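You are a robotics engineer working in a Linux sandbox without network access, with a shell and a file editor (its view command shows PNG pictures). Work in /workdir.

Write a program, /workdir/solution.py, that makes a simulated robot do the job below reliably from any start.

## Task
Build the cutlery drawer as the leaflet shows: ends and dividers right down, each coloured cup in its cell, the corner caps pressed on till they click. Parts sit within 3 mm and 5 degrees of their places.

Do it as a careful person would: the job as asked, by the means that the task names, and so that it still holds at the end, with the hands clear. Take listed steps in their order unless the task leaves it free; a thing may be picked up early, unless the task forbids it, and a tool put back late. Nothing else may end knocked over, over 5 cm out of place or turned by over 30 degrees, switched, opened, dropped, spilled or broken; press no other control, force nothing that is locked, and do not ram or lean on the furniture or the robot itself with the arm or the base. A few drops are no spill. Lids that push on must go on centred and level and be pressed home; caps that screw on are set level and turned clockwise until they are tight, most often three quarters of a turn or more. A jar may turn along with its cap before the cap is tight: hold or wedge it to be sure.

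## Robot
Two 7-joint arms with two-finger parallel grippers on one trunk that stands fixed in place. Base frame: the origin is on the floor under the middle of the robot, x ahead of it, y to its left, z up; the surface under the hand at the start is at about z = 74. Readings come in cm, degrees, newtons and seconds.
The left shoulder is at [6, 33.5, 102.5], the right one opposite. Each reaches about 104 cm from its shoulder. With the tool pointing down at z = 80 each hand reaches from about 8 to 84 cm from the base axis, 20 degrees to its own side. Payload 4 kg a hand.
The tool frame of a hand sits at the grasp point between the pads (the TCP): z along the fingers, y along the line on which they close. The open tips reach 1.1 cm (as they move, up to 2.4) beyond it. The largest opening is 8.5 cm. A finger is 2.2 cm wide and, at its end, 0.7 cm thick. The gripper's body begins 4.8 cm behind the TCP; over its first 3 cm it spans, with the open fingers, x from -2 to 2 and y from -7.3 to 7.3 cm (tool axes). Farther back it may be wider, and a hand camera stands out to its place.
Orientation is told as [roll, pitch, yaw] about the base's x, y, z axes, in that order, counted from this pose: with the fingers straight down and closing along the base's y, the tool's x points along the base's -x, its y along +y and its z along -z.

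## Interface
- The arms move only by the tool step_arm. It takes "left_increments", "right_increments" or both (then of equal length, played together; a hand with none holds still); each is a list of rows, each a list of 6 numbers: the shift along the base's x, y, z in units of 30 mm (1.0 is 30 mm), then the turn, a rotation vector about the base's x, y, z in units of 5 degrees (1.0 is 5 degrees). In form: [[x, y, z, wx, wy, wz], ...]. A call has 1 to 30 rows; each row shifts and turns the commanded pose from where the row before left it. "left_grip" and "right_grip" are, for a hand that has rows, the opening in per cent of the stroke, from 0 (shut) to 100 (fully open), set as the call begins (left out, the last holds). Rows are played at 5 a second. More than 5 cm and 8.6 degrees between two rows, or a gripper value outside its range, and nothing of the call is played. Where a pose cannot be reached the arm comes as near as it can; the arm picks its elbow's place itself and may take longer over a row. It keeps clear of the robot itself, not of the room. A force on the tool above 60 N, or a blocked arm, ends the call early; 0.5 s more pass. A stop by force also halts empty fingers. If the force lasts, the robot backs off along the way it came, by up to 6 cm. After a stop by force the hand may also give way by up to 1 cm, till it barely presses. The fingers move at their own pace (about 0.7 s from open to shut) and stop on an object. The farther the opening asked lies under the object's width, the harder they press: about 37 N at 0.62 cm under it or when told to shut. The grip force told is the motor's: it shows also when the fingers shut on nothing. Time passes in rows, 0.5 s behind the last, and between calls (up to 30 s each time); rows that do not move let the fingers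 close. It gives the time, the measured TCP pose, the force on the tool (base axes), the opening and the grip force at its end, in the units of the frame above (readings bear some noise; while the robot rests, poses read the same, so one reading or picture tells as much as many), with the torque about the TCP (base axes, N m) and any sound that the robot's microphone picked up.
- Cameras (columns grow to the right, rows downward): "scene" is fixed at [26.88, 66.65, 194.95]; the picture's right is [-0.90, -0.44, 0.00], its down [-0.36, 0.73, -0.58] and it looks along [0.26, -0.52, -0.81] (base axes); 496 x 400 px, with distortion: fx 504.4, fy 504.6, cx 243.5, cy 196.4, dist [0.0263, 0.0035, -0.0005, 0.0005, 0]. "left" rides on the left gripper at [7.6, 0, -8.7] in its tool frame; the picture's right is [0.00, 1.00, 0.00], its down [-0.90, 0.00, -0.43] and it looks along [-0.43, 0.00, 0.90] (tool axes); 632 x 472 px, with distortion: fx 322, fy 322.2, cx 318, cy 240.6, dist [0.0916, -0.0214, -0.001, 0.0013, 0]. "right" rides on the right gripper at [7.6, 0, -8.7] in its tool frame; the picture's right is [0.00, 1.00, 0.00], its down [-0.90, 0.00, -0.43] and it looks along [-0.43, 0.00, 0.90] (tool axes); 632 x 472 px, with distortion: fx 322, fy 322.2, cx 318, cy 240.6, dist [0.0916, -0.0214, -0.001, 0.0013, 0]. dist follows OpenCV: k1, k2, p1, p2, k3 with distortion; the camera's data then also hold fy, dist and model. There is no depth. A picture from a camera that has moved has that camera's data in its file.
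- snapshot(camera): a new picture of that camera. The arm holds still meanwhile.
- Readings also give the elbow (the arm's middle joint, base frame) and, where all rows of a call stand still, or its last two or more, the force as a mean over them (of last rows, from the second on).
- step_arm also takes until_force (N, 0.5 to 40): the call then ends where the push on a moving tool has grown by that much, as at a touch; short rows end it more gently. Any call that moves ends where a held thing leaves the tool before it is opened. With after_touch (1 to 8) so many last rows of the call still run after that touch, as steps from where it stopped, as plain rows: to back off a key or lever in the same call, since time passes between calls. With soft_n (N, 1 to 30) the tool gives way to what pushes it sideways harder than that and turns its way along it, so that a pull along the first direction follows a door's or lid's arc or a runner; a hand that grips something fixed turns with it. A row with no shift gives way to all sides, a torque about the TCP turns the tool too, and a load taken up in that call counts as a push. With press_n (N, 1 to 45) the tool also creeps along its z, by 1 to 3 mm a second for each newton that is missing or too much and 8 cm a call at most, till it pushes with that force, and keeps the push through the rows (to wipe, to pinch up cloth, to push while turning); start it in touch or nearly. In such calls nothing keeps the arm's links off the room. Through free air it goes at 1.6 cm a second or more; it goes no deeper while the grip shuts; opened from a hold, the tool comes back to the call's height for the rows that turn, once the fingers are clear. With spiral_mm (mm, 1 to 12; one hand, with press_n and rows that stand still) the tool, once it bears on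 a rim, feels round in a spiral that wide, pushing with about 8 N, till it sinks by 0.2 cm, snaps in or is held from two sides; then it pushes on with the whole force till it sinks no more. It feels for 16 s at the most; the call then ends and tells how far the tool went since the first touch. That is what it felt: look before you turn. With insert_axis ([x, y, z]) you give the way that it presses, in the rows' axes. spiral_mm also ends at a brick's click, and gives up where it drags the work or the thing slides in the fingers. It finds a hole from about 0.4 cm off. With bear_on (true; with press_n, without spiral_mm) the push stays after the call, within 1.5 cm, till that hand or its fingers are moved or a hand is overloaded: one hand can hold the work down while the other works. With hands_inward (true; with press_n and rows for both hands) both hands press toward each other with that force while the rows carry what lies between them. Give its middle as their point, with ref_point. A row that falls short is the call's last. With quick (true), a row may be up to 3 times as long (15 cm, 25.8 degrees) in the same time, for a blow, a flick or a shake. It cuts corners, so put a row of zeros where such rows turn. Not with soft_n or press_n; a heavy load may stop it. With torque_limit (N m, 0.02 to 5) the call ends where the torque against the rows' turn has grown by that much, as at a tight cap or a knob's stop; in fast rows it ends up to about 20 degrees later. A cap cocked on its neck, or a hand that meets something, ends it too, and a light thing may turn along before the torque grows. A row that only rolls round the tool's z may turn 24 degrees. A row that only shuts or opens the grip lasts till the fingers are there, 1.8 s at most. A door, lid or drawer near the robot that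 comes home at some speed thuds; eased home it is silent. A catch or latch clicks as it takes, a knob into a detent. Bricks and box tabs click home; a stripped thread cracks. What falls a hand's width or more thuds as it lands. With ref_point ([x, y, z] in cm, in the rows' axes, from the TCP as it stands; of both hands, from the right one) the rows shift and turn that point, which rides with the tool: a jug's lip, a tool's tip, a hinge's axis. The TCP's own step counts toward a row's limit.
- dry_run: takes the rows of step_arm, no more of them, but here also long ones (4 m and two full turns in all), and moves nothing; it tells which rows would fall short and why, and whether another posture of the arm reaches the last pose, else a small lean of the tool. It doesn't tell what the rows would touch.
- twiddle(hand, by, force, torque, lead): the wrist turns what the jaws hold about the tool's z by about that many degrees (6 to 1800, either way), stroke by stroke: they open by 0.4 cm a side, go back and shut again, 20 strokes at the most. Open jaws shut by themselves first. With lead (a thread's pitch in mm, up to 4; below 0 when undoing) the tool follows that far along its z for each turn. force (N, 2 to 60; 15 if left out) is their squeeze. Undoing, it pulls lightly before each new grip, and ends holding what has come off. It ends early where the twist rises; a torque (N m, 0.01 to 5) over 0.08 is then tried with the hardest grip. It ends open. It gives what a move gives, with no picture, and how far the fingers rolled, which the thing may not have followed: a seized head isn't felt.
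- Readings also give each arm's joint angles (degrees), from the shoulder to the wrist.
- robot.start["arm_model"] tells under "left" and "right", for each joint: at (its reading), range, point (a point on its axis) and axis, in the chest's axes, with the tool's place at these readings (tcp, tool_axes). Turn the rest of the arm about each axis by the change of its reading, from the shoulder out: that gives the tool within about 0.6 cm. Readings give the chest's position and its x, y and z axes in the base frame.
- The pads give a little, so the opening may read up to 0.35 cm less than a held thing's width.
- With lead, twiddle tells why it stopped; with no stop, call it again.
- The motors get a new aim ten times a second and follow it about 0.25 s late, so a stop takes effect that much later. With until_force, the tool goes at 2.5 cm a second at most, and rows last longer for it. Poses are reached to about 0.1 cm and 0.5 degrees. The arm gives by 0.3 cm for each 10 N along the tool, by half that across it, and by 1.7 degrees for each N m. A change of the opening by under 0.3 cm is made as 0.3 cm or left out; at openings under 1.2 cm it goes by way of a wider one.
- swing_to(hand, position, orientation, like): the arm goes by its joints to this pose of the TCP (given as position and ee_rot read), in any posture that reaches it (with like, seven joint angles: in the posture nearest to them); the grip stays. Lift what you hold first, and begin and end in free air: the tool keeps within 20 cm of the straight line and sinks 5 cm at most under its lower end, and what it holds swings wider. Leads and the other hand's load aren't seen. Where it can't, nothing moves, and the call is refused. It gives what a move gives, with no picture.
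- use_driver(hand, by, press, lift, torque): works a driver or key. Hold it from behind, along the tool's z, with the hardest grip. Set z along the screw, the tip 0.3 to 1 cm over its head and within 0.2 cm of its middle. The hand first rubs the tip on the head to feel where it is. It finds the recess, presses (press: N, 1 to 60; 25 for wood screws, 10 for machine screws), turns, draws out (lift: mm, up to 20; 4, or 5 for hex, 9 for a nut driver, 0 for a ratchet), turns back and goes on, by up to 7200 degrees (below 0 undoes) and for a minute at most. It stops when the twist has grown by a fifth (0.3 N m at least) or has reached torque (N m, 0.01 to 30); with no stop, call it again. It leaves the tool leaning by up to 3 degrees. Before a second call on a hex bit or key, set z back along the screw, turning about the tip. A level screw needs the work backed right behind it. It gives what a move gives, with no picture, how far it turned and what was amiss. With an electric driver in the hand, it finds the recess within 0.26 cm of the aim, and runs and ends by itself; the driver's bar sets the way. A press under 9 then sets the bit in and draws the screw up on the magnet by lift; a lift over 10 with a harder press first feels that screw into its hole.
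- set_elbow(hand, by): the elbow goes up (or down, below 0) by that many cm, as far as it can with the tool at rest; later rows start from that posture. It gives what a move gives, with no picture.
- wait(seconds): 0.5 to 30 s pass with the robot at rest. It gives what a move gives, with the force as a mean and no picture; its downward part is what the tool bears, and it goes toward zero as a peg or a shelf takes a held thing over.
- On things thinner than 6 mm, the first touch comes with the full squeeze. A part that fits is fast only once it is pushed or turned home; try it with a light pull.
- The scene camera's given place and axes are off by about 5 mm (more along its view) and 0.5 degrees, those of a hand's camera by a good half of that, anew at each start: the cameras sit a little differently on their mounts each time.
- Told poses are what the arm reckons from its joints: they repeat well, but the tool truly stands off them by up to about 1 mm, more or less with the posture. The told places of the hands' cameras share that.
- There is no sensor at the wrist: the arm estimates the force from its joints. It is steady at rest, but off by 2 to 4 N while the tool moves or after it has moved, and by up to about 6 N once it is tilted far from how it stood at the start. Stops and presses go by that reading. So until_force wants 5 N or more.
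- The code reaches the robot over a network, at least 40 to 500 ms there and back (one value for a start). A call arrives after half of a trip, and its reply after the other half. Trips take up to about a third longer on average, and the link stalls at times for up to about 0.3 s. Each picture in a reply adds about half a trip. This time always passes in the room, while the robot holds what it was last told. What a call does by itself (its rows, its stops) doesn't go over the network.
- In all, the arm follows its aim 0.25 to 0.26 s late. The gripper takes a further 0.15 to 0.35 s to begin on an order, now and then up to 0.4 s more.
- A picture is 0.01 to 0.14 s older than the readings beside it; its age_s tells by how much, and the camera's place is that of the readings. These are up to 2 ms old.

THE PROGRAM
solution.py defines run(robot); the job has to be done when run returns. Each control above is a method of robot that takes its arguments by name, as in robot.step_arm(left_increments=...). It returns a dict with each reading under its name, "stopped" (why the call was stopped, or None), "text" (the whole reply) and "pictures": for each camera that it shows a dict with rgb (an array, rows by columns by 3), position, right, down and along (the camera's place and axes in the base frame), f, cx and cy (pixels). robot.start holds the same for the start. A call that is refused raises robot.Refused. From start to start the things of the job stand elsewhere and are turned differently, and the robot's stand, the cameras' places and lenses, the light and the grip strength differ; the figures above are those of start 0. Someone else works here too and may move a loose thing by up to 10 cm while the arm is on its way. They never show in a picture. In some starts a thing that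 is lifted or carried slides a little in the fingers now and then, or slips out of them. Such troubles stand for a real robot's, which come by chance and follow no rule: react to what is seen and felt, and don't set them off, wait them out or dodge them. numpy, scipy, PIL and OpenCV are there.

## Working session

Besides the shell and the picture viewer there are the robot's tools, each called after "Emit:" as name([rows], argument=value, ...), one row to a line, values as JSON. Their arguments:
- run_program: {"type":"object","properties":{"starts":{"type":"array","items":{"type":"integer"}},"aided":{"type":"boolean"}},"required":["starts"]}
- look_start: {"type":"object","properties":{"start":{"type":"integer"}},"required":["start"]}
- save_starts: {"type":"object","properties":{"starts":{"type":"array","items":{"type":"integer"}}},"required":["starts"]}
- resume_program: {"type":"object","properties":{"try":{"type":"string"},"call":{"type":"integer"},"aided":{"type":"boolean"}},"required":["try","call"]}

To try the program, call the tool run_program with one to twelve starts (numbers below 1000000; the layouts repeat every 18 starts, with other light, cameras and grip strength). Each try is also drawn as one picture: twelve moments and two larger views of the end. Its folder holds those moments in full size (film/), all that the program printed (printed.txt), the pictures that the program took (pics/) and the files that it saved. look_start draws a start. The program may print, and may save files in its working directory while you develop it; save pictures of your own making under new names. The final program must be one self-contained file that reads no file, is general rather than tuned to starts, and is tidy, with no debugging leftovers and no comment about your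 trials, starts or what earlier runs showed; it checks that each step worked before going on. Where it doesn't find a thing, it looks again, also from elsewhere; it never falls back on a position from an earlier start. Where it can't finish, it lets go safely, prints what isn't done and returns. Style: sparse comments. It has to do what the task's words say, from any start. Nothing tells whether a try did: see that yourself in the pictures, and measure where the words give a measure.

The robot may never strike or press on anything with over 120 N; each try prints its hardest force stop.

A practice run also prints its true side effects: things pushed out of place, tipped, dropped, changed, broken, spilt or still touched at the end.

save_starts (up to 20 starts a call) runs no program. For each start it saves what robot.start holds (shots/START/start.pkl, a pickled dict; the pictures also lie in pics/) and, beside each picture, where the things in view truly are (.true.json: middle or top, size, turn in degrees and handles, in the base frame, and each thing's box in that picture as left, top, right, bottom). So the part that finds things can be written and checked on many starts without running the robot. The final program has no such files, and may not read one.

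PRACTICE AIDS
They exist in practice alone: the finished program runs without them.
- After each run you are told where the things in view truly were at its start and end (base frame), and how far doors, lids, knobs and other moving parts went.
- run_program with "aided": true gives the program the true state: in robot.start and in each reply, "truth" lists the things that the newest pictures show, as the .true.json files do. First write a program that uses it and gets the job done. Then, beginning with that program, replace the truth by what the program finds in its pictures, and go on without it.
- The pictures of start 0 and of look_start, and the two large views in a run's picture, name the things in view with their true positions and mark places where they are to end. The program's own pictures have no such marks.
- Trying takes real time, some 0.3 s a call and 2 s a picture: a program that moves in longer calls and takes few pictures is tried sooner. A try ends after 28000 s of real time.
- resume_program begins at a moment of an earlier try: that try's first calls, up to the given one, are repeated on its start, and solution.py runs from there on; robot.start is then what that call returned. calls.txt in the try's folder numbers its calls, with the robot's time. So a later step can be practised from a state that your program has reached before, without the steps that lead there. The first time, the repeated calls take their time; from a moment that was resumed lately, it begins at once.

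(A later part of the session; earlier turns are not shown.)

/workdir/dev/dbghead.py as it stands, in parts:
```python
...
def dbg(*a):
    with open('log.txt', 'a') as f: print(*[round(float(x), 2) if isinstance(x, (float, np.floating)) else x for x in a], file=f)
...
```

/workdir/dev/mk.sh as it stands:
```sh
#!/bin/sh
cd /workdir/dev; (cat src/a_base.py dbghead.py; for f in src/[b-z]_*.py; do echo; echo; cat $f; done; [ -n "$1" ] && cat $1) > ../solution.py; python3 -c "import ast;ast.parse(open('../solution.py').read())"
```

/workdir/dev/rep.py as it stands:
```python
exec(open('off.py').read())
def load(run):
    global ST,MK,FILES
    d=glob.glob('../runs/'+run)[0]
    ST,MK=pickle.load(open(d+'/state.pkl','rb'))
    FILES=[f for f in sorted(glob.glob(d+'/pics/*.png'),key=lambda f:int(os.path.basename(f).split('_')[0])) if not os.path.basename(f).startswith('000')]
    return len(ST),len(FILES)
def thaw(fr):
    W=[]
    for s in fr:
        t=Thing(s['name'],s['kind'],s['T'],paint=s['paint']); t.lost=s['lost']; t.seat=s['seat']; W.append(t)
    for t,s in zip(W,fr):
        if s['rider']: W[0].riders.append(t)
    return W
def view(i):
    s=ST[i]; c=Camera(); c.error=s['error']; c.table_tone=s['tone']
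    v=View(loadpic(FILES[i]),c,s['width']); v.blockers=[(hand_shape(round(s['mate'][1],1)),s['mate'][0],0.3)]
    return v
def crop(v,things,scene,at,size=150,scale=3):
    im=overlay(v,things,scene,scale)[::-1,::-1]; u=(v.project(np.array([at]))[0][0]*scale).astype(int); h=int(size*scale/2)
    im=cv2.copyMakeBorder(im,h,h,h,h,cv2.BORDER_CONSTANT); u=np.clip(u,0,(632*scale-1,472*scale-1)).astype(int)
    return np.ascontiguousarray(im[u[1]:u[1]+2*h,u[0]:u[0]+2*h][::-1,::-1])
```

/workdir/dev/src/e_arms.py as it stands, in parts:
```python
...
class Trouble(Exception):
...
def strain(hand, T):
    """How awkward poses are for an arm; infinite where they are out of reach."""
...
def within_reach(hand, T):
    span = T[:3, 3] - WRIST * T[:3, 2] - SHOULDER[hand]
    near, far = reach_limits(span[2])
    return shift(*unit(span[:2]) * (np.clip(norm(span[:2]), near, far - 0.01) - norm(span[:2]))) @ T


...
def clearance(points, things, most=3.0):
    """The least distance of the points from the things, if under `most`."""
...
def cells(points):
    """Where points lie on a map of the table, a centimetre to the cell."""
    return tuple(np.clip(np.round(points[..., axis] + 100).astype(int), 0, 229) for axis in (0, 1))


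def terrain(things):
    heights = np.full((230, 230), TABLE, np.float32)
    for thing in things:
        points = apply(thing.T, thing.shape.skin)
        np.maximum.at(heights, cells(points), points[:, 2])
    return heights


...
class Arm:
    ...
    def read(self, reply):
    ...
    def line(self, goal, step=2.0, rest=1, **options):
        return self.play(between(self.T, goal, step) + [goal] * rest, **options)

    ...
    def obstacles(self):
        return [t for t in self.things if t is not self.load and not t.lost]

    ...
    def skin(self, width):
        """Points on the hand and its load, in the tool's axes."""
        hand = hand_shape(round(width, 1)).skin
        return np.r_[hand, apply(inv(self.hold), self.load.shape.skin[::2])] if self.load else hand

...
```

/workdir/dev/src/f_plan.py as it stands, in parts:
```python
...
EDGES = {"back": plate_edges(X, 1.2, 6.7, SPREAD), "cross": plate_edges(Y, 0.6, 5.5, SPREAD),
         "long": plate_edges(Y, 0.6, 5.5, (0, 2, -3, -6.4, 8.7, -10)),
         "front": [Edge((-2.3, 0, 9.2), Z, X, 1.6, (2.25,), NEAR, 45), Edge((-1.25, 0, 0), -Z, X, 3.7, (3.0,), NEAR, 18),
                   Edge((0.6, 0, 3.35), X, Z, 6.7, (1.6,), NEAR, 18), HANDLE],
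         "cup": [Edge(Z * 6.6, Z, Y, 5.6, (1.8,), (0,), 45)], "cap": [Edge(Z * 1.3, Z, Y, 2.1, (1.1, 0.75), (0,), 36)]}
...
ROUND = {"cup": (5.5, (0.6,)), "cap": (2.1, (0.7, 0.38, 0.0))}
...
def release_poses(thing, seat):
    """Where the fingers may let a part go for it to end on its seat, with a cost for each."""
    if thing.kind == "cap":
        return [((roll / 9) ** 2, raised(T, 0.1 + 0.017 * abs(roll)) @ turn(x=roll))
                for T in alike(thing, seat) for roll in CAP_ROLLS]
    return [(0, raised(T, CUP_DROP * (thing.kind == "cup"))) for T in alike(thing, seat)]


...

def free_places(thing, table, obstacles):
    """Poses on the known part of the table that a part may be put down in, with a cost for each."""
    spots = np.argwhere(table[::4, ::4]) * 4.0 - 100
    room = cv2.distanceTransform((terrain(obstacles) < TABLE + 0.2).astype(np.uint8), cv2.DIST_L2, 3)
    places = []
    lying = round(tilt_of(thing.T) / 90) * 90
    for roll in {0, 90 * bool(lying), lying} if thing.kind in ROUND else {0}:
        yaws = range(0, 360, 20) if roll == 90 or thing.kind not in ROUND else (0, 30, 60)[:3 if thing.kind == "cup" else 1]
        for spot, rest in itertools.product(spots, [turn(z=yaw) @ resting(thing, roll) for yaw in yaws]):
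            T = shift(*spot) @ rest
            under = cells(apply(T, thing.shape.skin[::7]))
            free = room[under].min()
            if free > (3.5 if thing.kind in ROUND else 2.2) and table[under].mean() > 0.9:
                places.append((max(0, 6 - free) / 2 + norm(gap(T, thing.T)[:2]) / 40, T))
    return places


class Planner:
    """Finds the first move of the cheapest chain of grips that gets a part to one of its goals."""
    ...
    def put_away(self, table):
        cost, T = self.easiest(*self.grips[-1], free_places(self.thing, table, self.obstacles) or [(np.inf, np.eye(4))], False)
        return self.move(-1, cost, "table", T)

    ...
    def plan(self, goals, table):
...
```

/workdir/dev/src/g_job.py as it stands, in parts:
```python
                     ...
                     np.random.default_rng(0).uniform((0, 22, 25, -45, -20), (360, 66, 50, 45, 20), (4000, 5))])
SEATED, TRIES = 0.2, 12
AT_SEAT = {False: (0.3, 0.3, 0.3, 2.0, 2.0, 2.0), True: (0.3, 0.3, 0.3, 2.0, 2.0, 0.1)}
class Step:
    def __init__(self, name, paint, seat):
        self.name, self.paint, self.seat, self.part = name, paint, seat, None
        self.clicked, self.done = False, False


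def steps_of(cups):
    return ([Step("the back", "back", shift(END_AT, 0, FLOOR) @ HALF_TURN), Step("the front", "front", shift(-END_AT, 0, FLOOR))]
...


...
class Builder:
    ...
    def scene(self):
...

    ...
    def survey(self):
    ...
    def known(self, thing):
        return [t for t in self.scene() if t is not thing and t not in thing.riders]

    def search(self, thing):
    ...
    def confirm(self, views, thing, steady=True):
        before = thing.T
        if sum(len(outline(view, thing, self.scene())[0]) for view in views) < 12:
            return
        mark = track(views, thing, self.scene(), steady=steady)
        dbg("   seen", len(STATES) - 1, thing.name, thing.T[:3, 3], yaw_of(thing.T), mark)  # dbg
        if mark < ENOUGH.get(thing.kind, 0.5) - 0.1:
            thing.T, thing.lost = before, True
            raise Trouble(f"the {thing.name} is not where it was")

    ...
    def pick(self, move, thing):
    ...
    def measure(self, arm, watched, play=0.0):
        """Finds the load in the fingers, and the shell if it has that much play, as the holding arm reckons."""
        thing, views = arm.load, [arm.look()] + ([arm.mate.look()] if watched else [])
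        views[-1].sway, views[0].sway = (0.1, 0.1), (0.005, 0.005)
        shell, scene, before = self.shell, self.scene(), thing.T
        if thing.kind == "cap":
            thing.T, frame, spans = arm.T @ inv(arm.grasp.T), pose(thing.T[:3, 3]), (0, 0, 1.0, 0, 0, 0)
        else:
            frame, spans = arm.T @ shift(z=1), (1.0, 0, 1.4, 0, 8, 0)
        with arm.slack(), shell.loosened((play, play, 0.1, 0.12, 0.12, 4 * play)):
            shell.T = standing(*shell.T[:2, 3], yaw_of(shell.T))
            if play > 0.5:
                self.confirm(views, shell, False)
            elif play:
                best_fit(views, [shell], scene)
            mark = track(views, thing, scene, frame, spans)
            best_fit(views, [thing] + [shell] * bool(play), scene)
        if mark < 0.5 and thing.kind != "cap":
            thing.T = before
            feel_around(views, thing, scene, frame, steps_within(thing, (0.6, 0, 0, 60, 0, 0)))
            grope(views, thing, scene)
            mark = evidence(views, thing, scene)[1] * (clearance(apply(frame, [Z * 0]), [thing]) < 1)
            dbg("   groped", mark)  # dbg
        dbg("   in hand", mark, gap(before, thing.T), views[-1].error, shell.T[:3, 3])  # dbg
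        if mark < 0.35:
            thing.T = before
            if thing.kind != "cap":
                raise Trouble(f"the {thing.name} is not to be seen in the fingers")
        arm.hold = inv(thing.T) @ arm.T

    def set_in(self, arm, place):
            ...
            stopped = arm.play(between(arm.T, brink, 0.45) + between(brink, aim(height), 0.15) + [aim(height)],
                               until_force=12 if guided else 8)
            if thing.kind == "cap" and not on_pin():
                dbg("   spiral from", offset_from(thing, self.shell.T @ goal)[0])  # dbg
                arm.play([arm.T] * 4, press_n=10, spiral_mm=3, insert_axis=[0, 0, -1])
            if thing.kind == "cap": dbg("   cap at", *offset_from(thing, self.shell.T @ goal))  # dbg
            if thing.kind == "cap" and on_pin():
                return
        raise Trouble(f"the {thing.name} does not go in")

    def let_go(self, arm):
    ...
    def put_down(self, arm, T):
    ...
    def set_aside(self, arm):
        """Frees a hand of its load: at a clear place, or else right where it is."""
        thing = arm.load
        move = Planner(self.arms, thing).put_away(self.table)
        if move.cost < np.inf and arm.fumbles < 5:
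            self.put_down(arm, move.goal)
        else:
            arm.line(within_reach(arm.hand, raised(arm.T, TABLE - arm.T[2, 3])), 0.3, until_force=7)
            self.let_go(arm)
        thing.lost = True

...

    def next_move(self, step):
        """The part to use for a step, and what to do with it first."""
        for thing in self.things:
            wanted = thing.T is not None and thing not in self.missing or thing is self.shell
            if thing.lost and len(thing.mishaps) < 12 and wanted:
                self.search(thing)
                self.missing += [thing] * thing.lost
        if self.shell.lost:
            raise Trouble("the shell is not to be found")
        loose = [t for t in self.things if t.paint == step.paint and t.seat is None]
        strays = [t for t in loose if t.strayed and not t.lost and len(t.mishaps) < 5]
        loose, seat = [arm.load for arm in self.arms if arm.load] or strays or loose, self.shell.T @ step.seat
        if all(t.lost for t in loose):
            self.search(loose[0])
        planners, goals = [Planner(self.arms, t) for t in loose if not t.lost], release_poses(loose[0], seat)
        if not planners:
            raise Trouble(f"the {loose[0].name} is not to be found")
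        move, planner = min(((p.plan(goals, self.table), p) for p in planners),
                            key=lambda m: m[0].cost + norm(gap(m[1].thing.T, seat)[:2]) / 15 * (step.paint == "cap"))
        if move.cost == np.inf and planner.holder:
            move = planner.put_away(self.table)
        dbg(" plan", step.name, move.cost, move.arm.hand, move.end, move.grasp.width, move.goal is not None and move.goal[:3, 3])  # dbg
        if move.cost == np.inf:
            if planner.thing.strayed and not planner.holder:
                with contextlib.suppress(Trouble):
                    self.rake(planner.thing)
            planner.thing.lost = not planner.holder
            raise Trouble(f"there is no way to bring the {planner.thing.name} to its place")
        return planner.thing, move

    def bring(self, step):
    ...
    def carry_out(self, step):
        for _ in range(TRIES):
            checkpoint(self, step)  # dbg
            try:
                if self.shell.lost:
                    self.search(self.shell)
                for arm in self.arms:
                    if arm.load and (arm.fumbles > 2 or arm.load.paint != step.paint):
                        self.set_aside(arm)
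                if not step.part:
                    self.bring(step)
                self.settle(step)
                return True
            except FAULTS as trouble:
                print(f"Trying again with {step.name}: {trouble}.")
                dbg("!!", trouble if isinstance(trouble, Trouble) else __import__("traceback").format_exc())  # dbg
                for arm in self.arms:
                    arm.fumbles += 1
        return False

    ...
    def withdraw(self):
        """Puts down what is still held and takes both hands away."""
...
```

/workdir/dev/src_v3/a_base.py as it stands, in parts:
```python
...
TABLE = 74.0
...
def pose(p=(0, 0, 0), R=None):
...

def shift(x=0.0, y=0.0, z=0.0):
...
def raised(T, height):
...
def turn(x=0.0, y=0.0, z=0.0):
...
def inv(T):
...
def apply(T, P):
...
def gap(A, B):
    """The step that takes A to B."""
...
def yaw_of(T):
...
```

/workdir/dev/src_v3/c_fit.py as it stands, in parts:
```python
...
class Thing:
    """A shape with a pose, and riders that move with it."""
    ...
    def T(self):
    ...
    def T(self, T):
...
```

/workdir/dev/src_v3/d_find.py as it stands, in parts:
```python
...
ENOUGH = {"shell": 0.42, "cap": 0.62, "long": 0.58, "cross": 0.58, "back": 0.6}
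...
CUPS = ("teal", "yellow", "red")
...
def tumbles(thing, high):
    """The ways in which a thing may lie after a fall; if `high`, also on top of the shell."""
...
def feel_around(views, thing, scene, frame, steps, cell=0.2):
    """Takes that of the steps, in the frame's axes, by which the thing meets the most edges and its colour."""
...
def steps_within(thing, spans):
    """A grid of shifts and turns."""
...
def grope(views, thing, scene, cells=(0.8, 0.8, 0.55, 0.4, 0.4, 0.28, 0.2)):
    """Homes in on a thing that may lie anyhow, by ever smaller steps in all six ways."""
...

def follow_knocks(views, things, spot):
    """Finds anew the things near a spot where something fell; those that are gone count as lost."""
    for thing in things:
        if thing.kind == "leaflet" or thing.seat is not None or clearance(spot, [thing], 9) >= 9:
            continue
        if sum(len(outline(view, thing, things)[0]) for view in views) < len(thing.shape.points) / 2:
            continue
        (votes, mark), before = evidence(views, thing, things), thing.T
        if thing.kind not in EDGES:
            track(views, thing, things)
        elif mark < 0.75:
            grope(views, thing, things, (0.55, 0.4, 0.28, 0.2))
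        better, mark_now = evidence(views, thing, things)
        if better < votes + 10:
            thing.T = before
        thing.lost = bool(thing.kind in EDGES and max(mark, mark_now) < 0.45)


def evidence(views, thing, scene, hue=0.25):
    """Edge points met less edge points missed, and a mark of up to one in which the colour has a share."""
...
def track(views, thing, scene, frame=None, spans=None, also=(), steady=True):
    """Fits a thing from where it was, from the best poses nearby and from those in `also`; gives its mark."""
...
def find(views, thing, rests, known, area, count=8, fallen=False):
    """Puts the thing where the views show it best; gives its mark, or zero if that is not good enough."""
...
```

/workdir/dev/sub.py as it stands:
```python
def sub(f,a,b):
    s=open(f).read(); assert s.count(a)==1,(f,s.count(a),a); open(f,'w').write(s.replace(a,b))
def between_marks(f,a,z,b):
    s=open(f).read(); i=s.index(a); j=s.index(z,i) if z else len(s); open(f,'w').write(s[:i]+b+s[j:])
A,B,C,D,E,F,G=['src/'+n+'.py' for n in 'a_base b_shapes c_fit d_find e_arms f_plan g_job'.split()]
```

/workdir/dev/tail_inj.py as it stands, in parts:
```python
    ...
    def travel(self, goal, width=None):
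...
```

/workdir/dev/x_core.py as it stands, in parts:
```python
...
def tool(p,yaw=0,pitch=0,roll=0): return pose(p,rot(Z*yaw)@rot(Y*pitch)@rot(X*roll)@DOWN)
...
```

```bash
cd /workdir/dev; cat > ed12.py <<'E'
exec(open('sub.py').read())
sub(D,'''def follow_knocks(views, things, spot):''','''def swung(views, thing, scene, frame):
    """Finds a load that has turned far in the fingers; gives its mark."""
    before, tried = thing.T, []
    for axis, angle in itertools.product((X, Y), range(-72, 73, 12)):
        thing.T = frame @ turn(*axis * angle) @ inv(frame) @ before
        feel_around(views, thing, scene, frame, 2 * steps_within(thing, (0.6, 0, 0.6, *axis * 3)), 0.4)
        tried.append((evidence(views, thing, scene)[1], thing.T))
    for _, thing.T in sorted(tried, key=lambda t: -t[0])[:4]:
        grope(views, thing, scene, (0.55, 0.4, 0.28, 0.2))
        tried.append((evidence(views, thing, scene)[1] * (clearance(apply(frame, [Z * 0]), [thing]) < 1), thing.T))
    mark, thing.T = max(tried[-4:], key=lambda t: t[0])
    return mark


def follow_knocks(views, things, spot):''')
sub(D,'''        if thing.kind not in EDGES:
            track(views, thing, things)
        elif mark < 0.75:
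''','''        if thing.kind not in EDGES:
            if track(views, thing, things) < 0.65 and thing.kind == "shell":
                find(views, thing, [shift(z=TABLE)], others(thing, things), before[:2, 3:] + (-20, 20))
        elif mark < 0.75:
''')
sub(D,'''def swung(views''','''def others(thing, things):
    return [t for t in things if t is not thing and t not in thing.riders]


def swung(views''')
sub(G,'''        return [t for t in self.scene() if t is not thing and t not in thing.riders]
''','''        return others(thing, self.scene())
''')
sub(G,'''        if mark < 0.5 and thing.kind != "cap":
            thing.T = before
            feel_around(views, thing, scene, frame, steps_within(thing, (0.6, 0, 0, 60, 0, 0)))
            grope(views, thing, scene)
            mark = evidence(views, thing, scene)[1] * (clearance(apply(frame, [Z * 0]), [thing]) < 1)
            dbg("   groped", mark)  # dbg
''','''        if mark < 0.5 and thing.kind != "cap":
            near, thing.T = (mark, thing.T), before
            mark, thing.T = max(near, (swung(views, thing, scene, frame) - 0.15, thing.T), key=lambda t: t[0])
            dbg("   groped", near[0], mark)  # dbg
''')
sub(G,'''        if mark < ENOUGH.get(thing.kind, 0.5) - 0.1:
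''','''        if mark < (0.55 if thing is self.shell else ENOUGH.get(thing.kind, 0.5) - 0.1):
''')
E
python3 ed12.py; cat > z16.py <<'E'
exec(open('rep.py').read())
load('061_start140')
for i in (32,34,36):
    vs=[view(i),view(i+1)]; W=thaw(ST[i]['things']); t=W[2]; b=t.T; t0=time.time()
    fr=vs[0].tool@shift(z=1)
    print(i,swung(vs,t,W,fr),gap(b,t.T),time.time()-t0)
# shell pushed
vs=[view(i) for i in range(38,43)]; W=thaw(ST[38]['things']); t=W[2]; K=[x for x in W if x is not t]; t0=time.time()
print(W[0].T[:3,3],t.T[:3,3]); follow_knocks(vs,K,apply(shift(z=TABLE-t.T[2,3])@t.T,t.shape.skin[::9])); print(W[0].T[:3,3],yaw_of(W[0].T),time.time()-t0,[x.name for x in K if x.lost])
vs=[view(i) for i in range(169,174)]; W=thaw(ST[169]['things']); t=W[2]; K=[x for x in W if x is not t]; t0=time.time()
print(W[0].T[:3,3],t.T[:3,3]); follow_knocks(vs,K,apply(shift(z=TABLE-t.T[2,3])@t.T,t.shape.skin[::9])); print(W[0].T[:3,3],yaw_of(W[0].T),time.time()-t0,[x.name for x in K if x.lost])
c=apply(t.T,t.shape.middle); print(find(vs,t,tumbles(t,False),K,c[:2,None]+(-24,24),12,True),gap(t.T,W[0].T@steps_of(CUPS)[1].seat),time.time()-t0)
E
python3 z16.py
```

```text
32 0.9160993935932913 [  5.845   0.646   1.449   4.642 -41.557  -0.143] 2.1357581615448
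34 0.9389968848737282 [  5.845   0.632   1.419   4.568 -41.467  -0.133] 2.1940150260925293
36 0.9390575147309761 [  5.84    0.698   1.472   4.906 -41.41    0.049] 2.0774085521698
[68.089  0.303 74.024] [ 70.538 -19.037  82.041]
[68.148  0.252 74.036] 96.75832989271377 2.122915506362915 []
[65.433 -1.759 74.   ] [ 76. -28.  74.]
[ 72.12  -12.016  74.014] 102.0476298849881 6.349262714385986 []
0.9295157705755612 [ 0.433 -1.962  0.051  0.014 -0.012  0.004] 104.54738116264343
```

```bash
cd /workdir/dev; cat > ed13.py <<'E'
exec(open('sub.py').read())
sub(G,'''        self.name, self.paint, self.seat, self.part = name, paint, seat, None
''','''        self.name, self.paint, self.seat, self.part = name, paint, seat, None
        self.kind = "cup" if paint in CUPS else paint
''')
sub(G,'''        raise Trouble(f"the {thing.name} does not go in")
''','''        # drawn out slowly and well clear, lest the shell come along
        arm.line(within_reach(arm.hand, raised(arm.T, max(0, entry + 4 - low))), 0.4, 3)
        raise Trouble(f"the {thing.name} does not go in")
''')
sub(G,'''        """Frees a hand of its load: at a clear place, or else right where it is."""
        thing = arm.load
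        move = Planner(self.arms, thing).put_away(self.table)
        if move.cost < np.inf and arm.fumbles < 5:
            self.put_down(arm, move.goal)
        else:
            arm.line(''','''        """Frees a hand of its load: at a clear place, the right way up if it can."""
        thing = arm.load
        move = Planner(self.arms, thing).put_away(self.table)
        if move.cost < np.inf and arm.fumbles < 5:
            self.put_down(arm, move.goal)
        else:
            room = elbowroom(arm.obstacles())
            poses = [pose(np.r_[spot, arm.T[2, 3]], arm.T[:3, :3]) for spot in spots_on(self.table)]
            poses.sort(key=lambda T: strain(arm.hand, T) / 3 - room[cells(apply(T @ inv(arm.hold), thing.shape.skin))].min())
            with contextlib.suppress(Trouble):
                arm.travel(poses[0])
            arm.line(''')
sub(F,'''def free_places(thing, table, obstacles):
    """Poses on the known part of the table that a part may be put down in, with a cost for each."""
    spots = np.argwhere(table[::4, ::4]) * 4.0 - 100
    room = cv2.distanceTransform((terrain(obstacles) < TABLE + 0.2).astype(np.uint8), cv2.DIST_L2, 3)
    places = []
''','''def spots_on(table):
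    return np.argwhere(table[::4, ::4]) * 4.0 - 100


def room_between(obstacles):
    """A map of the distance from the nearest thing."""
    return cv2.distanceTransform((terrain(obstacles) < TABLE + 0.2).astype(np.uint8), cv2.DIST_L2, 3)


def free_places(thing, table, obstacles):
    """Poses on the known part of the table that a part may be put down in, with a cost for each."""
    spots, room, places = spots_on(table), room_between(obstacles), []
''')
sub(G,'elbowroom(','room_between(')
sub(G,'''    def next_move(self, step):
        """The part to use for a step, and what to do with it first."""
''','''    def in_the_way(self, step):
        """The small loose parts that lie where the step's part is to go, and a stand-in for that part."""
        ghost = Thing(step.name, step.kind, self.shell.T @ step.seat)
        small = [t for t in self.scene() if t.kind in ROUND and t.seat is None and t.paint != step.paint]
        return [t for t in small if clearance(apply(t.T, t.shape.skin), [ghost]) < 0.3], ghost

    def next_move(self, step):
        """The part to use for a step, or one that is in its way, and what to do with it first."""
''')
sub(G,'''        planners, goals = [Planner(self.arms, t) for t in loose if not t.lost], release_poses(loose[0], seat)
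''','''        goals, (blocking, ghost) = release_poses(loose[0], seat), self.in_the_way(step)
        if blocking := not any(arm.load for arm in self.arms) and blocking[:1]:
            loose, goals = blocking, free_places(blocking[0], self.table, self.known(blocking[0]) + [ghost])
            blocking[0].strayed = True
        planners = [Planner(self.arms, t) for t in loose if not t.lost]
''')
sub(G,'''        return planner.thing, move
''','''        return planner.thing, move._replace(end="table") if blocking else move
''')
sub(G,'''                    if arm.load and (arm.fumbles > 2 or arm.load.paint != step.paint):
''','''                    if arm.load and (arm.fumbles > 2 or arm.load.paint != step.paint or self.in_the_way(step)[0]):
''')
sub(G,'SEATED, TRIES = 0.2, 12','SEATED, TRIES = 0.2, 15')
E
python3 ed13.py; grep -n "def next_move" -A36 src/g_job.py; cat tail_inj.py
```

```text
471:    def next_move(self, step):
472-        """The part to use for a step, or one that is in its way, and what to do with it first."""
473-        for thing in self.things:
474-            wanted = thing.T is not None and thing not in self.missing or thing is self.shell
475-            if thing.lost and len(thing.mishaps) < 12 and wanted:
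476-                self.search(thing)
477-                self.missing += [thing] * thing.lost
478-        if self.shell.lost:
479-            raise Trouble("the shell is not to be found")
480-        loose = [t for t in self.things if t.paint == step.paint and t.seat is None]
481-        strays = [t for t in loose if t.strayed and not t.lost and len(t.mishaps) < 5]
482-        loose, seat = [arm.load for arm in self.arms if arm.load] or strays or loose, self.shell.T @ step.seat
483-        if all(t.lost for t in loose):
484-            self.search(loose[0])
485-        goals, (blocking, ghost) = release_poses(loose[0], seat), self.in_the_way(step)
486-        if blocking := not any(arm.load for arm in self.arms) and blocking[:1]:
487-            loose, goals = blocking, free_places(blocking[0], self.table, self.known(blocking[0]) + [ghost])
488-            blocking[0].strayed = True
489-        planners = [Planner(self.arms, t) for t in loose if not t.lost]
490-        if not planners:
491-            raise Trouble(f"the {loose[0].name} is not to be found")
492-        move, planner = min(((p.plan(goals, self.table), p) for p in planners),
493-                            key=lambda m: m[0].cost + norm(gap(m[1].thing.T, seat)[:2]) / 15 * (step.paint == "cap"))
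494-        if move.cost == np.inf and planner.holder:
495-            move = planner.put_away(self.table)
496-        dbg(" plan", step.name, move.cost, move.arm.hand, move.end, move.grasp.width, move.goal is not None and move.goal[:3, 3])  # dbg
497-        if move.cost == np.inf:
498-            if planner.thing.strayed and not planner.holder:
499-                with contextlib.suppress(Trouble):
500-                    self.rake(planner.thing)
501-            planner.thing.lost = not planner.holder
502-            raise Trouble(f"there is no way to bring the {planner.thing.name} to its place")
503-        return planner.thing, move._replace(end="table") if blocking else move
504-
505-    def bring(self, step):
506-        """Gets a part to the step's seat, with fresh grips on the way if one grip cannot do."""
507-        for _ in range(7):


def run(robot):
    import traceback
    global TRIES
    TRIES = 6
    b = Builder(robot); b.survey()
    rng = np.random.default_rng(int(abs(b.shell.T[0, 3]) * 1000))
    real_travel, todo = Arm.travel, []

    def travel(self, goal, width=None):
        if self.load and todo and todo[-1] == self.load.paint:
            todo.pop()
            path = self.route(goal, self.width)
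            if path and len(path) > 8:
                n = int(rng.integers(3, len(path) - 2))
                self.play(path[:n - 2]); thing = self.load; self.load = None
                self.play(path[n - 2:n + 2], self.width + 0.7)
                self.load = thing; self.put(self.T); dbg('    injected', n, len(path)); self.drop()
        real_travel(self, goal, width)

    Arm.travel = travel
    for step in b.steps[:6]:
        todo[:] = [step.paint]
        try:
            ok = b.carry_out(step)
        except Exception:
            ok = False; dbg(traceback.format_exc())
        print(step.name, ok)
        if not ok: b.withdraw()
    b.withdraw()
```

```bash
cd /workdir/dev; python3 - <<'E'
exec(open('sub.py').read())
sub(G,'''        return [t for t in small if clearance(apply(t.T, t.shape.skin), [ghost]) < 0.3], ghost
''','''        return [t for t in small if len(t.mishaps) < 6 and clearance(apply(t.T, t.shape.skin), [ghost]) < 0.3], ghost
''')
E
cat > tail_way.py <<'E'


def run(robot):
    b = Builder(robot); b.survey()
    b.carry_out(b.steps[0])
    goals = [(0, b.shell.T @ shift(-21.3, y, 0) @ turn(z=a)) for y in (-11.8, 11.8, -6, 6, 0) for a in range(0, 360, 30)]
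    move, p = min(((p.plan(goals, b.table), p) for p in (Planner(b.arms, t) for t in b.things if t.kind == 'cap')), key=lambda m: m[0].cost + 100 * (m[0].end != 'seat'))
    dbg('inject', move.cost, move.end)
    b.pick(move, p.thing); b.put_down(move.arm, move.goal)
    real, calls = Builder.in_the_way, []
    def blind_once(self, step):
        r = real(self, step)
        if not any(a.load for a in self.arms) and not calls: return [], r[1]
        calls.append(1); return r
    if int(abs(b.shell.T[0, 3])) % 2 == 0: Builder.in_the_way = blind_once; dbg('blind')
    print(b.carry_out(b.steps[1])); b.withdraw()
E
./mk.sh tail_way.py
```

```text
(no output)
```

Emit:
run_program(starts=[140,141,147,144])

```text
start 140: the program ran to its end; ended at 3470 s after 1523 calls; force stops 0; side effects: cd cross stand tipped; cd shell on the floor; cd back on the floor; cd cross stand on the floor; cd cross on the floor; cd cross on the floor; picture: runs/064_start140/film.png
truly, at the start (base frame, cm): drawer shell middle [68.2, 0.0, 78.1], turned 97.0 degrees; drawer back middle [72.3, -29.3, 77.3], turned -101.0 degrees; cutlery drawer front middle [76.0, 29.8, 78.6], turned -87.0 degrees; cross divider middle [59.7, -40.1, 77.2], turned -19.0 degrees; long divider middle [43.1, -10.2, 77.2], turned -80.0 degrees; cross divider middle [58.3, -44.3, 77.2], turned -19.0 degrees; long divider middle [47.5, -9.4, 77.2], turned -80.0 degrees; drawer cup middle [57.0, 31.6, 77.3], turned -47.0 degrees; drawer cup middle [71.6, 47.4, 77.3], turned -134.0 degrees; drawer cup middle [52.1, 42.9, 77.3], turned 97.0 degrees; corner cap middle [47.8, 27.4, 74.6], turned -77.0 degrees; corner cap middle [43.8, 22.4, 74.6], turned -153.0 degrees; corner cap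 middle [58.7, -24.7, 74.6], turned 143.0 degrees; corner cap middle [52.6, -31.5, 74.6], turned -67.0 degrees; short stand middle [59.0, -42.2, 75.0], turned -19.0 degrees; long stand middle [45.3, -9.8, 75.0], turned -80.0 degrees
truly, at the end (base frame, cm): drawer shell middle [55.4, -113.3, 4.1], turned -86.0 degrees; cutlery drawer front middle [73.9, -35.2, 78.6], turned 40.0 degrees; cross divider middle [81.7, -111.1, 0.3], turned 158.0 degrees; long divider middle [43.0, -10.2, 77.2], turned -80.0 degrees; cross divider middle [40.8, -117.8, 0.3], turned -141.0 degrees; long divider middle [47.4, -9.4, 77.2], turned -80.0 degrees; drawer cup middle [57.0, 31.6, 77.3], turned -47.0 degrees; drawer cup middle [75.6, 51.0, 77.3], turned -98.0 degrees; drawer cup middle [52.1, 42.9, 77.3], turned 97.0 degrees; corner cap middle [47.8, 27.4, 74.6], turned -77.0 degrees; corner cap middle [43.8, 22.4, 74.6], turned -153.0 degrees; corner cap middle [48.1, 16.0, 74.6], turned 48.0 degrees; corner cap middle [49.3, -32.2, 74.6], turned -112.0 degrees
Trying again with the back: the back does not go in.
Trying again with the front: the shell is not where it was.
Trying again with the front: the shell is not to be found.
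Trying again with the front: the shell is not to be found.
Trying again with the front: the shell is not where it was.
Trying again with the front: the front does not go in.
Trying again with the front: the front does not go in.
Trying again with the front: the front does not go in.
Trying again with the front: the shell is not where it was.
Trying again with the front: the shell is not to be found.
Trying again with the front: the shell is not to be found.
Trying again with the front: the front slipped out.
Trying again with the front: the front slipped out.
Trying again with the front: the shell is not to be found.
Trying again with the front: the shell is not to be found.
Trying again with the front: the shell is not to be found.
False

start 141: the program crashed; ended at 224 s after 103 calls; force stops 0; side effects: cd lock is still touched; picture: runs/064_start141/film.png
truly, at the start (base frame, cm): drawer shell middle [73.2, -4.6, 78.1], turned -94.0 degrees; drawer back middle [75.7, -31.3, 77.3], turned -91.0 degrees; cutlery drawer front middle [75.9, 22.0, 78.6], turned 92.0 degrees; cross divider middle [66.8, -39.7, 77.2], turned -15.0 degrees; long divider middle [49.3, -6.2, 77.2], turned -91.0 degrees; cross divider middle [65.6, -44.1, 77.2], turned -15.0 degrees; long divider middle [53.8, -6.3, 77.2], turned -91.0 degrees; drawer cup middle [72.4, 40.9, 77.3], turned 38.0 degrees; drawer cup middle [89.9, 35.3, 77.3], turned 154.0 degrees; drawer cup middle [55.5, 46.1, 77.3], turned -122.0 degrees; corner cap middle [51.5, 39.1, 74.6], turned -158.0 degrees; corner cap middle [55.5, 29.3, 74.6], turned 65.0 degrees; corner cap middle [52.2, -27.7, 74.6], turned 44.0 degrees; corner cap middle [58.8, -29.7, 74.6], turned 108.0 degrees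; long stand middle [51.5, -6.2, 75.0], turned -91.0 degrees; short stand middle [66.2, -41.9, 75.0], turned -15.0 degrees
truly, at the end (base frame, cm): drawer shell middle [73.2, -4.6, 78.1], turned -94.0 degrees; drawer back middle [71.9, -23.1, 78.1], turned 86.0 degrees; cutlery drawer front middle [75.9, 22.0, 78.6], turned 92.0 degrees; cross divider middle [66.8, -39.7, 77.2], turned -15.0 degrees; long divider middle [49.3, -6.2, 77.2], turned -91.0 degrees; cross divider middle [65.6, -44.1, 77.2], turned -15.0 degrees; long divider middle [53.8, -6.3, 77.2], turned -91.0 degrees; drawer cup middle [72.4, 40.9, 77.3], turned 38.0 degrees; drawer cup middle [89.9, 35.3, 77.3], turned 154.0 degrees; drawer cup middle [55.5, 46.1, 77.3], turned -122.0 degrees; corner cap middle [51.5, 39.1, 74.6], turned -158.0 degrees; corner cap middle [55.5, 29.3, 77.2], turned 65.0 degrees; corner cap middle [52.2, -27.7, 74.6], turned 44.0 degrees; corner cap middle [58.8, -29.7, 74.6], turned 108.0 degrees; long stand middle [51.5, -6.2, 75.0], turned -91.0 degrees
Traceback (most recent call last):
  File "solution.py", line 2277, in run
    b.pick(move, p.thing); b.put_down(move.arm, move.goal)
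                           ~~~~~~~~~~^^^^^^^^^^^^^^^^^^^^^
  File "solution.py", line 1969, in put_down
    arm.travel(raised(T, arm.headroom() + 0.7 + arm.fumbles) @ arm.hold)
               ~~~~~~^^^^^^^^^^^^^^^^^^^^^^^^^^^^^^^^^^^^^^^
  File "solution.py", line 40, in raised
    return shift(z=height) @ T
           ~~~~~~~~~~~~~~~~^~~
ValueError: matmul: Input operand 1 does not have enough dimensions (has 0, gufunc core with signature (n?,k),(k,m?)->(n?,m?) requires 1)

start 147: the program ran to its end; ended at 577 s after 261 calls; force stops 0; side effects: none; picture: runs/064_start147/film.png
truly, at the start (base frame, cm): drawer shell middle [62.3, -11.9, 78.1], turned 78.0 degrees; drawer back middle [58.0, -35.5, 77.3], turned -90.0 degrees; cutlery drawer front middle [60.9, 21.9, 78.6], turned -85.0 degrees; cross divider middle [61.7, -44.2, 77.2], turned 33.0 degrees; long divider middle [37.8, -9.7, 77.2], turned -89.0 degrees; cross divider middle [64.1, -47.9, 77.2], turned 33.0 degrees; long divider middle [42.3, -9.6, 77.2], turned -89.0 degrees; drawer cup middle [60.1, 31.8, 77.3], turned -93.0 degrees; drawer cup middle [82.7, 31.7, 77.3], turned 141.0 degrees; drawer cup middle [45.0, 38.1, 77.3], turned 21.0 degrees; corner cap middle [36.6, 25.9, 74.6], turned -119.0 degrees; corner cap middle [59.1, 13.8, 74.6], turned 84.0 degrees; corner cap middle [50.4, -43.9, 74.6], turned 48.0 degrees; corner cap middle [35.7, -34.4, 74.6], turned -23.0 degrees; long stand middle [40.1, -9.7, 75.0], turned -89.0 degrees; short stand middle [62.9, -46.0, 75.0], turned 33.0 degrees
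truly, at the end (base frame, cm): drawer shell middle [62.4, -11.7, 78.1], turned 78.0 degrees; drawer back middle [66.1, 6.5, 78.1], turned -102.0 degrees; cutlery drawer front middle [58.0, -32.7, 79.4], turned 78.0 degrees; cross divider middle [61.7, -44.2, 77.2], turned 33.0 degrees; long divider middle [37.8, -9.7, 77.2], turned -89.0 degrees; cross divider middle [64.1, -47.9, 77.2], turned 33.0 degrees; long divider middle [42.3, -9.6, 77.2], turned -89.0 degrees; drawer cup middle [60.1, 31.8, 77.3], turned -93.0 degrees; drawer cup middle [82.7, 31.7, 77.3], turned 141.0 degrees; drawer cup middle [45.0, 38.1, 77.3], turned 21.0 degrees; corner cap middle [48.1, 4.1, 74.6], turned -19.0 degrees; corner cap middle [50.4, -43.9, 74.6], turned 48.0 degrees; corner cap middle [35.7, -34.4, 74.6], turned -23.0 degrees
Trying again with the front: the front does not go in.
True

start 144: the program ran to its end; ended at 573 s after 264 calls; force stops 0; side effects: none; picture: runs/064_start144/film.png
truly, at the start (base frame, cm): drawer shell middle [71.0, -10.9, 78.1], turned -90.0 degrees; drawer back middle [77.4, -36.9, 77.3], turned -92.0 degrees; cutlery drawer front middle [67.7, 18.6, 78.6], turned -112.0 degrees; cross divider middle [66.5, -46.3, 77.2], turned -25.0 degrees; long divider middle [49.7, -13.0, 77.2], turned -100.0 degrees; cross divider middle [64.6, -50.4, 77.2], turned -25.0 degrees; long divider middle [54.1, -13.7, 77.2], turned -100.0 degrees; drawer cup middle [64.6, 35.4, 77.3], turned -90.0 degrees; drawer cup middle [82.0, 32.3, 77.3], turned -98.0 degrees; drawer cup middle [54.3, 32.4, 77.3], turned -111.0 degrees; corner cap middle [47.8, 15.5, 74.6], turned 176.0 degrees; corner cap middle [50.1, 10.3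, 74.6], turned 159.0 degrees; corner cap middle [57.3, -35.9, 74.6], turned 12.0 degrees; corner cap middle [45.1, -41.8, 74.6], turned 98.0 degrees; long stand middle [51.9, -13.4, 75.0], turned -100.0 degrees; short stand middle [65.5, -48.3, 75.0], turned -25.0 degrees
truly, at the end (base frame, cm): drawer shell middle [70.5, -11.5, 78.1], turned -91.0 degrees; drawer back middle [70.3, -30.1, 78.1], turned 89.0 degrees; cutlery drawer front middle [70.8, 10.0, 79.4], turned -91.0 degrees; cross divider middle [66.5, -46.3, 77.2], turned -25.0 degrees; long divider middle [49.7, -13.0, 77.2], turned -100.0 degrees; cross divider middle [64.6, -50.4, 77.2], turned -25.0 degrees; long divider middle [54.1, -13.7, 77.2], turned -100.0 degrees; drawer cup middle [64.6, 35.4, 77.3], turned -90.0 degrees; drawer cup middle [82.0, 32.3, 77.3], turned -98.0 degrees; drawer cup middle [54.3, 32.4, 77.3], turned -111.0 degrees; corner cap middle [47.8, 15.5, 74.6], turned 176.0 degrees; corner cap middle [48.0, 8.0, 74.6], turned -131.0 degrees; corner cap middle [57.3, -35.9, 74.6], turned 12.0 degrees; corner cap middle [45.1, -41.8, 74.6], turned 98.0 degrees
Trying again with the front: the front does not go in.
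True
```

```bash
cd /workdir/dev; sed -n 18,150p ../runs/064_start140/log.txt | cut -c1-150 | grep -v "in hand 0.[89]"
```

```text
found short stand [ 58.95 -42.13  74.  ] 161.44 0.68
cams ('teal', 'yellow', 'red') [array([-0.1 ,  0.27,  0.37, -0.15, -0.08, -0.43, -0.01]), array([-0.11, -0.13, -0.18, -0.23,  0.15, -0.08,  0.02])]
== 0 the back clock 65.9 cpu 50 mem 226 262
 plan the back 2.32 right seat 1.2 [65.96 18.56 74.85]
   seen 12 back [ 72.29 -29.23  73.97] -100.85 0.97
   seen 13 back [ 72.3  -29.24  73.97] -100.79 0.96
   round [-0.09  0.03  0.03  0.29  0.16  0.05]
   gripped 1.21 1.2
   seen 15 shell [68.11  0.05 74.03] 96.73 0.93
   at 10.25 10.22 0.17 [  0.15   0.08 -10.23   0.64   0.01  -0.04]
   seen 17 shell [68.1   0.04 74.03] 96.72 0.94
   at 7.59 7.47 0.09 [ 0.01  0.07 -7.53  0.67 -0.22 -0.13]
   seen 19 shell [68.09  0.04 74.07] 96.73 0.94
   at 6.28 6.27 0.21 [-0.2   0.08 -6.27  0.04 -0.03 -0.02]
    right 142.6 stopped in row 3 (right hand): force  [ 0.  -1.9 -1.8] 1.21
   at 6.36 6.13 0.2 [-0.14  0.12 -6.24  0.39 -0.63 -0.1 ]
   seen 23 shell [68.12  0.05 74.04] 96.76 0.95
   at 7.34 7.23 0.13 [ 0.12 -0.02 -7.28  0.2  -0.29  0.13]
   seen 25 shell [68.07  0.05 74.04] 96.73 0.95
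   at 6.42 6.3 0.22 [-0.19 -0.   -6.36 -0.36  0.27  0.48]
    right 155.8 stopped in row 3 (right hand): force  [ 0.1 -0.2 -0.5] 1.21
   seen 27 shell [68.07  0.05 74.05] 96.85 0.95
   at 6.4 6.32 0.21 [-0.17  0.03 -6.36 -0.02 -0.23  0.46]
   seen 29 shell [68.07  0.05 74.04] 96.85 0.95
   at 7.37 7.29 0.06 [ 0.05 -0.03 -7.33  0.05 -0.22 -0.01]
   at 6.44 5.27 0.23 [-0.2   0.07 -5.85 -0.31  3.47 -0.09]
   seen 33 shell [68.08  0.1  74.04] 96.82 0.94
   at 7.28 7.22 0.14 [-0.07 -0.06 -7.25 -0.22  0.12 -0.35]
   seen 35 shell [68.06  0.11 74.06] 96.79 0.95
   at 7.53 7.48 0.07 [ 0.    0.02 -7.5  -0.27  0.09 -0.28]
   seen 37 shell [68.05  0.11 74.04] 96.92 0.94
   at 6.46 6.17 0.22 [-0.14  0.05 -6.31  0.46 -0.77  0.58]
    right 181.6 stopped in row 3 (right hand): force  [ 0.7 -1.1  0.5] 1.21
   seen 39 shell [68.02  0.12 74.03] 96.89 0.94
   at 6.44 6.15 0.21 [-0.14  0.05 -6.3   0.28 -0.83  0.52]
   seen 41 shell [68.02  0.11 74.03] 96.9 0.94
   at 7.39 7.2 0.11 [ 0.08 -0.02 -7.29  0.22 -0.53 -0.3 ]
   seen 43 shell [67.95  0.13 74.06] 97.07 0.95
   at 6.37 6.22 0.21 [-0.17  0.02 -6.3  -0.07 -0.46  0.48]
    right 196.0 stopped in row 4 (right hand): force  [ 0.4 -0.4 -0.6] 1.21
   seen 45 shell [67.95  0.13 74.05] 97.11 0.94
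   at 6.4 6.2 0.21 [-0.17  0.01 -6.3  -0.25 -0.6   0.58]
   seen 47 shell [67.91  0.13 74.04] 97.14 0.94
   at 7.39 7.23 0.11 [ 0.05 -0.03 -7.31  0.37 -0.42 -0.36]
    right 206.7 stopped in row 9 (right hand): force  [ 0.5  1.3 -2.7] 1.21
   seen 49 shell [67.95  0.14 74.06] 97.13 0.96
   at 6.6 6.13 0.16 [-0.07  0.05 -6.37  0.09  1.39 -0.49]
   seen 51 shell [67.95  0.15 74.05] 97.11 0.96
   at 7.59 7.5 0.08 [-0.07 -0.04 -7.55 -0.48  0.17 -0.05]
   at 6.17 5.44 0.17 [ 0.09  0.14 -5.81  0.7  -2.05 -0.06]
   seen 55 shell [67.91  0.26 74.03] 97.13 0.95
   at 7.12 7.02 0.11 [ 0.05  0.02 -7.07 -0.13 -0.32  0.43]
    right 226.7 stopped in row 9 (right hand): force  [-0.5 -2.1 -1.7] 1.21
   seen 57 shell [67.89  0.27 74.04] 97.11 0.94
   at 6.6 6.44 0.15 [-0.07 -0.02 -6.52 -0.51  0.38 -0.69]
   seen 59 shell [67.92  0.24 74.06] 97.11 0.94
   at 7.49 7.46 0.07 [-0.02 -0.05 -7.47 -0.23 -0.1  -0.12]
   at 6.56 5.25 0.29 [ 0.23  0.09 -5.9   0.48 -3.87  0.32]
   seen 63 shell [67.87  0.29 74.08] 97.19 0.95
   at 7.51 7.36 0.24 [ 0.19 -0.09 -7.44  0.25 -0.41  0.27]
   seen 65 shell [67.87  0.27 74.06] 97.18 0.95
   at 7.5 7.47 0.13 [ 0.03  0.07 -7.48  0.07 -0.07  0.33]
!! the back does not go in
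== 1 the back clock 254.7 cpu 102 mem 226 262
 plan the back 2.71 right seat 1.2 [65.53 18.72 74.86]
   seen 67 shell [67.85  0.34 74.05] 97.26 0.95
   at 10.38 10.21 0.11 [ -0.02   0.08 -10.3   -0.51   0.42  -0.14]
   seen 69 shell [67.84  0.35 74.08] 97.25 0.94
   at 7.49 7.44 0.1 [ 0.    0.05 -7.46  0.41  0.18 -0.25]
   at 6.08 5.48 0.16 [ 0.05  0.14 -5.78  0.56 -1.71 -0.1 ]
   seen 73 shell [67.83  0.47 74.05] 97.22 0.94
   at 7.02 6.95 0.06 [ 0.05 -0.01 -6.99 -0.26 -0.23  0.14]
   seen 75 shell [67.85  0.44 74.06] 97.24 0.94
   at 7.48 7.47 0.05 [ 0.04  0.01 -7.48  0.1   0.03  0.16]
   at 5.77 5.7 0.14 [-0.02  0.13 -5.73  0.2  -0.16 -0.03]
   at 2.57 2.54 0.11 [ 0.01  0.11 -2.56  0.12 -0.07 -0.02]
   at -0.0 -0.07 0.1 [-0.04  0.08  0.04  0.31 -0.13 -0.1 ]
   seen 83 shell [67.83  0.69 74.  ] 97.21 0.96
   inspect back 0.97 -0.01 0.09 [ 0.02 -0.09 -0.02 -0.67 -0.06 -0.02]
inject 0.0 seat
   seen 84 corner cap [ 58.72 -24.66  74.  ] 95.99 0.94
   seen 85 corner cap [ 58.71 -24.66  74.01] 95.93 0.94
   round [0.03 0.01 0.03 0.2  0.02 0.03]
   gripped 2.09 2.1
    right 349.9 stopped in row 10 (right hand): force  [-1.4  0.   0.9] 2.09
   down [ 0.01  0.02 -0.04 -0.42 -0.06 -0.12]
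== 2 the front clock 353.5 cpu 130 mem 226 262
 plan the front 1.79 right seat 2.1 [48. 16. 74.]
   seen 86 corner cap [ 70.53 -20.47  74.04] 96.91 0.91
   seen 87 corner cap [ 70.53 -20.47  74.04] 97.19 0.92
   round [ 0.   -0.   -0.03  0.06 -0.28 -0.04]
   gripped 2.09 2.1
    right 392.0 stopped in row 10 (right hand): force  [-0.7 -0.6 -0.9] 2.09
   down [ 0.08 -0.03  0.08  0.1  -0.1   0.02]
 plan the front 9.33 left table 1.6 [68. 40. 74.]
   seen 88 front [76.11 26.96 73.97] -87.49 0.97
   seen 89 front [76.12 26.95 73.96] -87.52 0.93
   round [-0.1   0.11  0.05 -0.19 -0.21 -0.16]
   gripped 1.61 1.6
```

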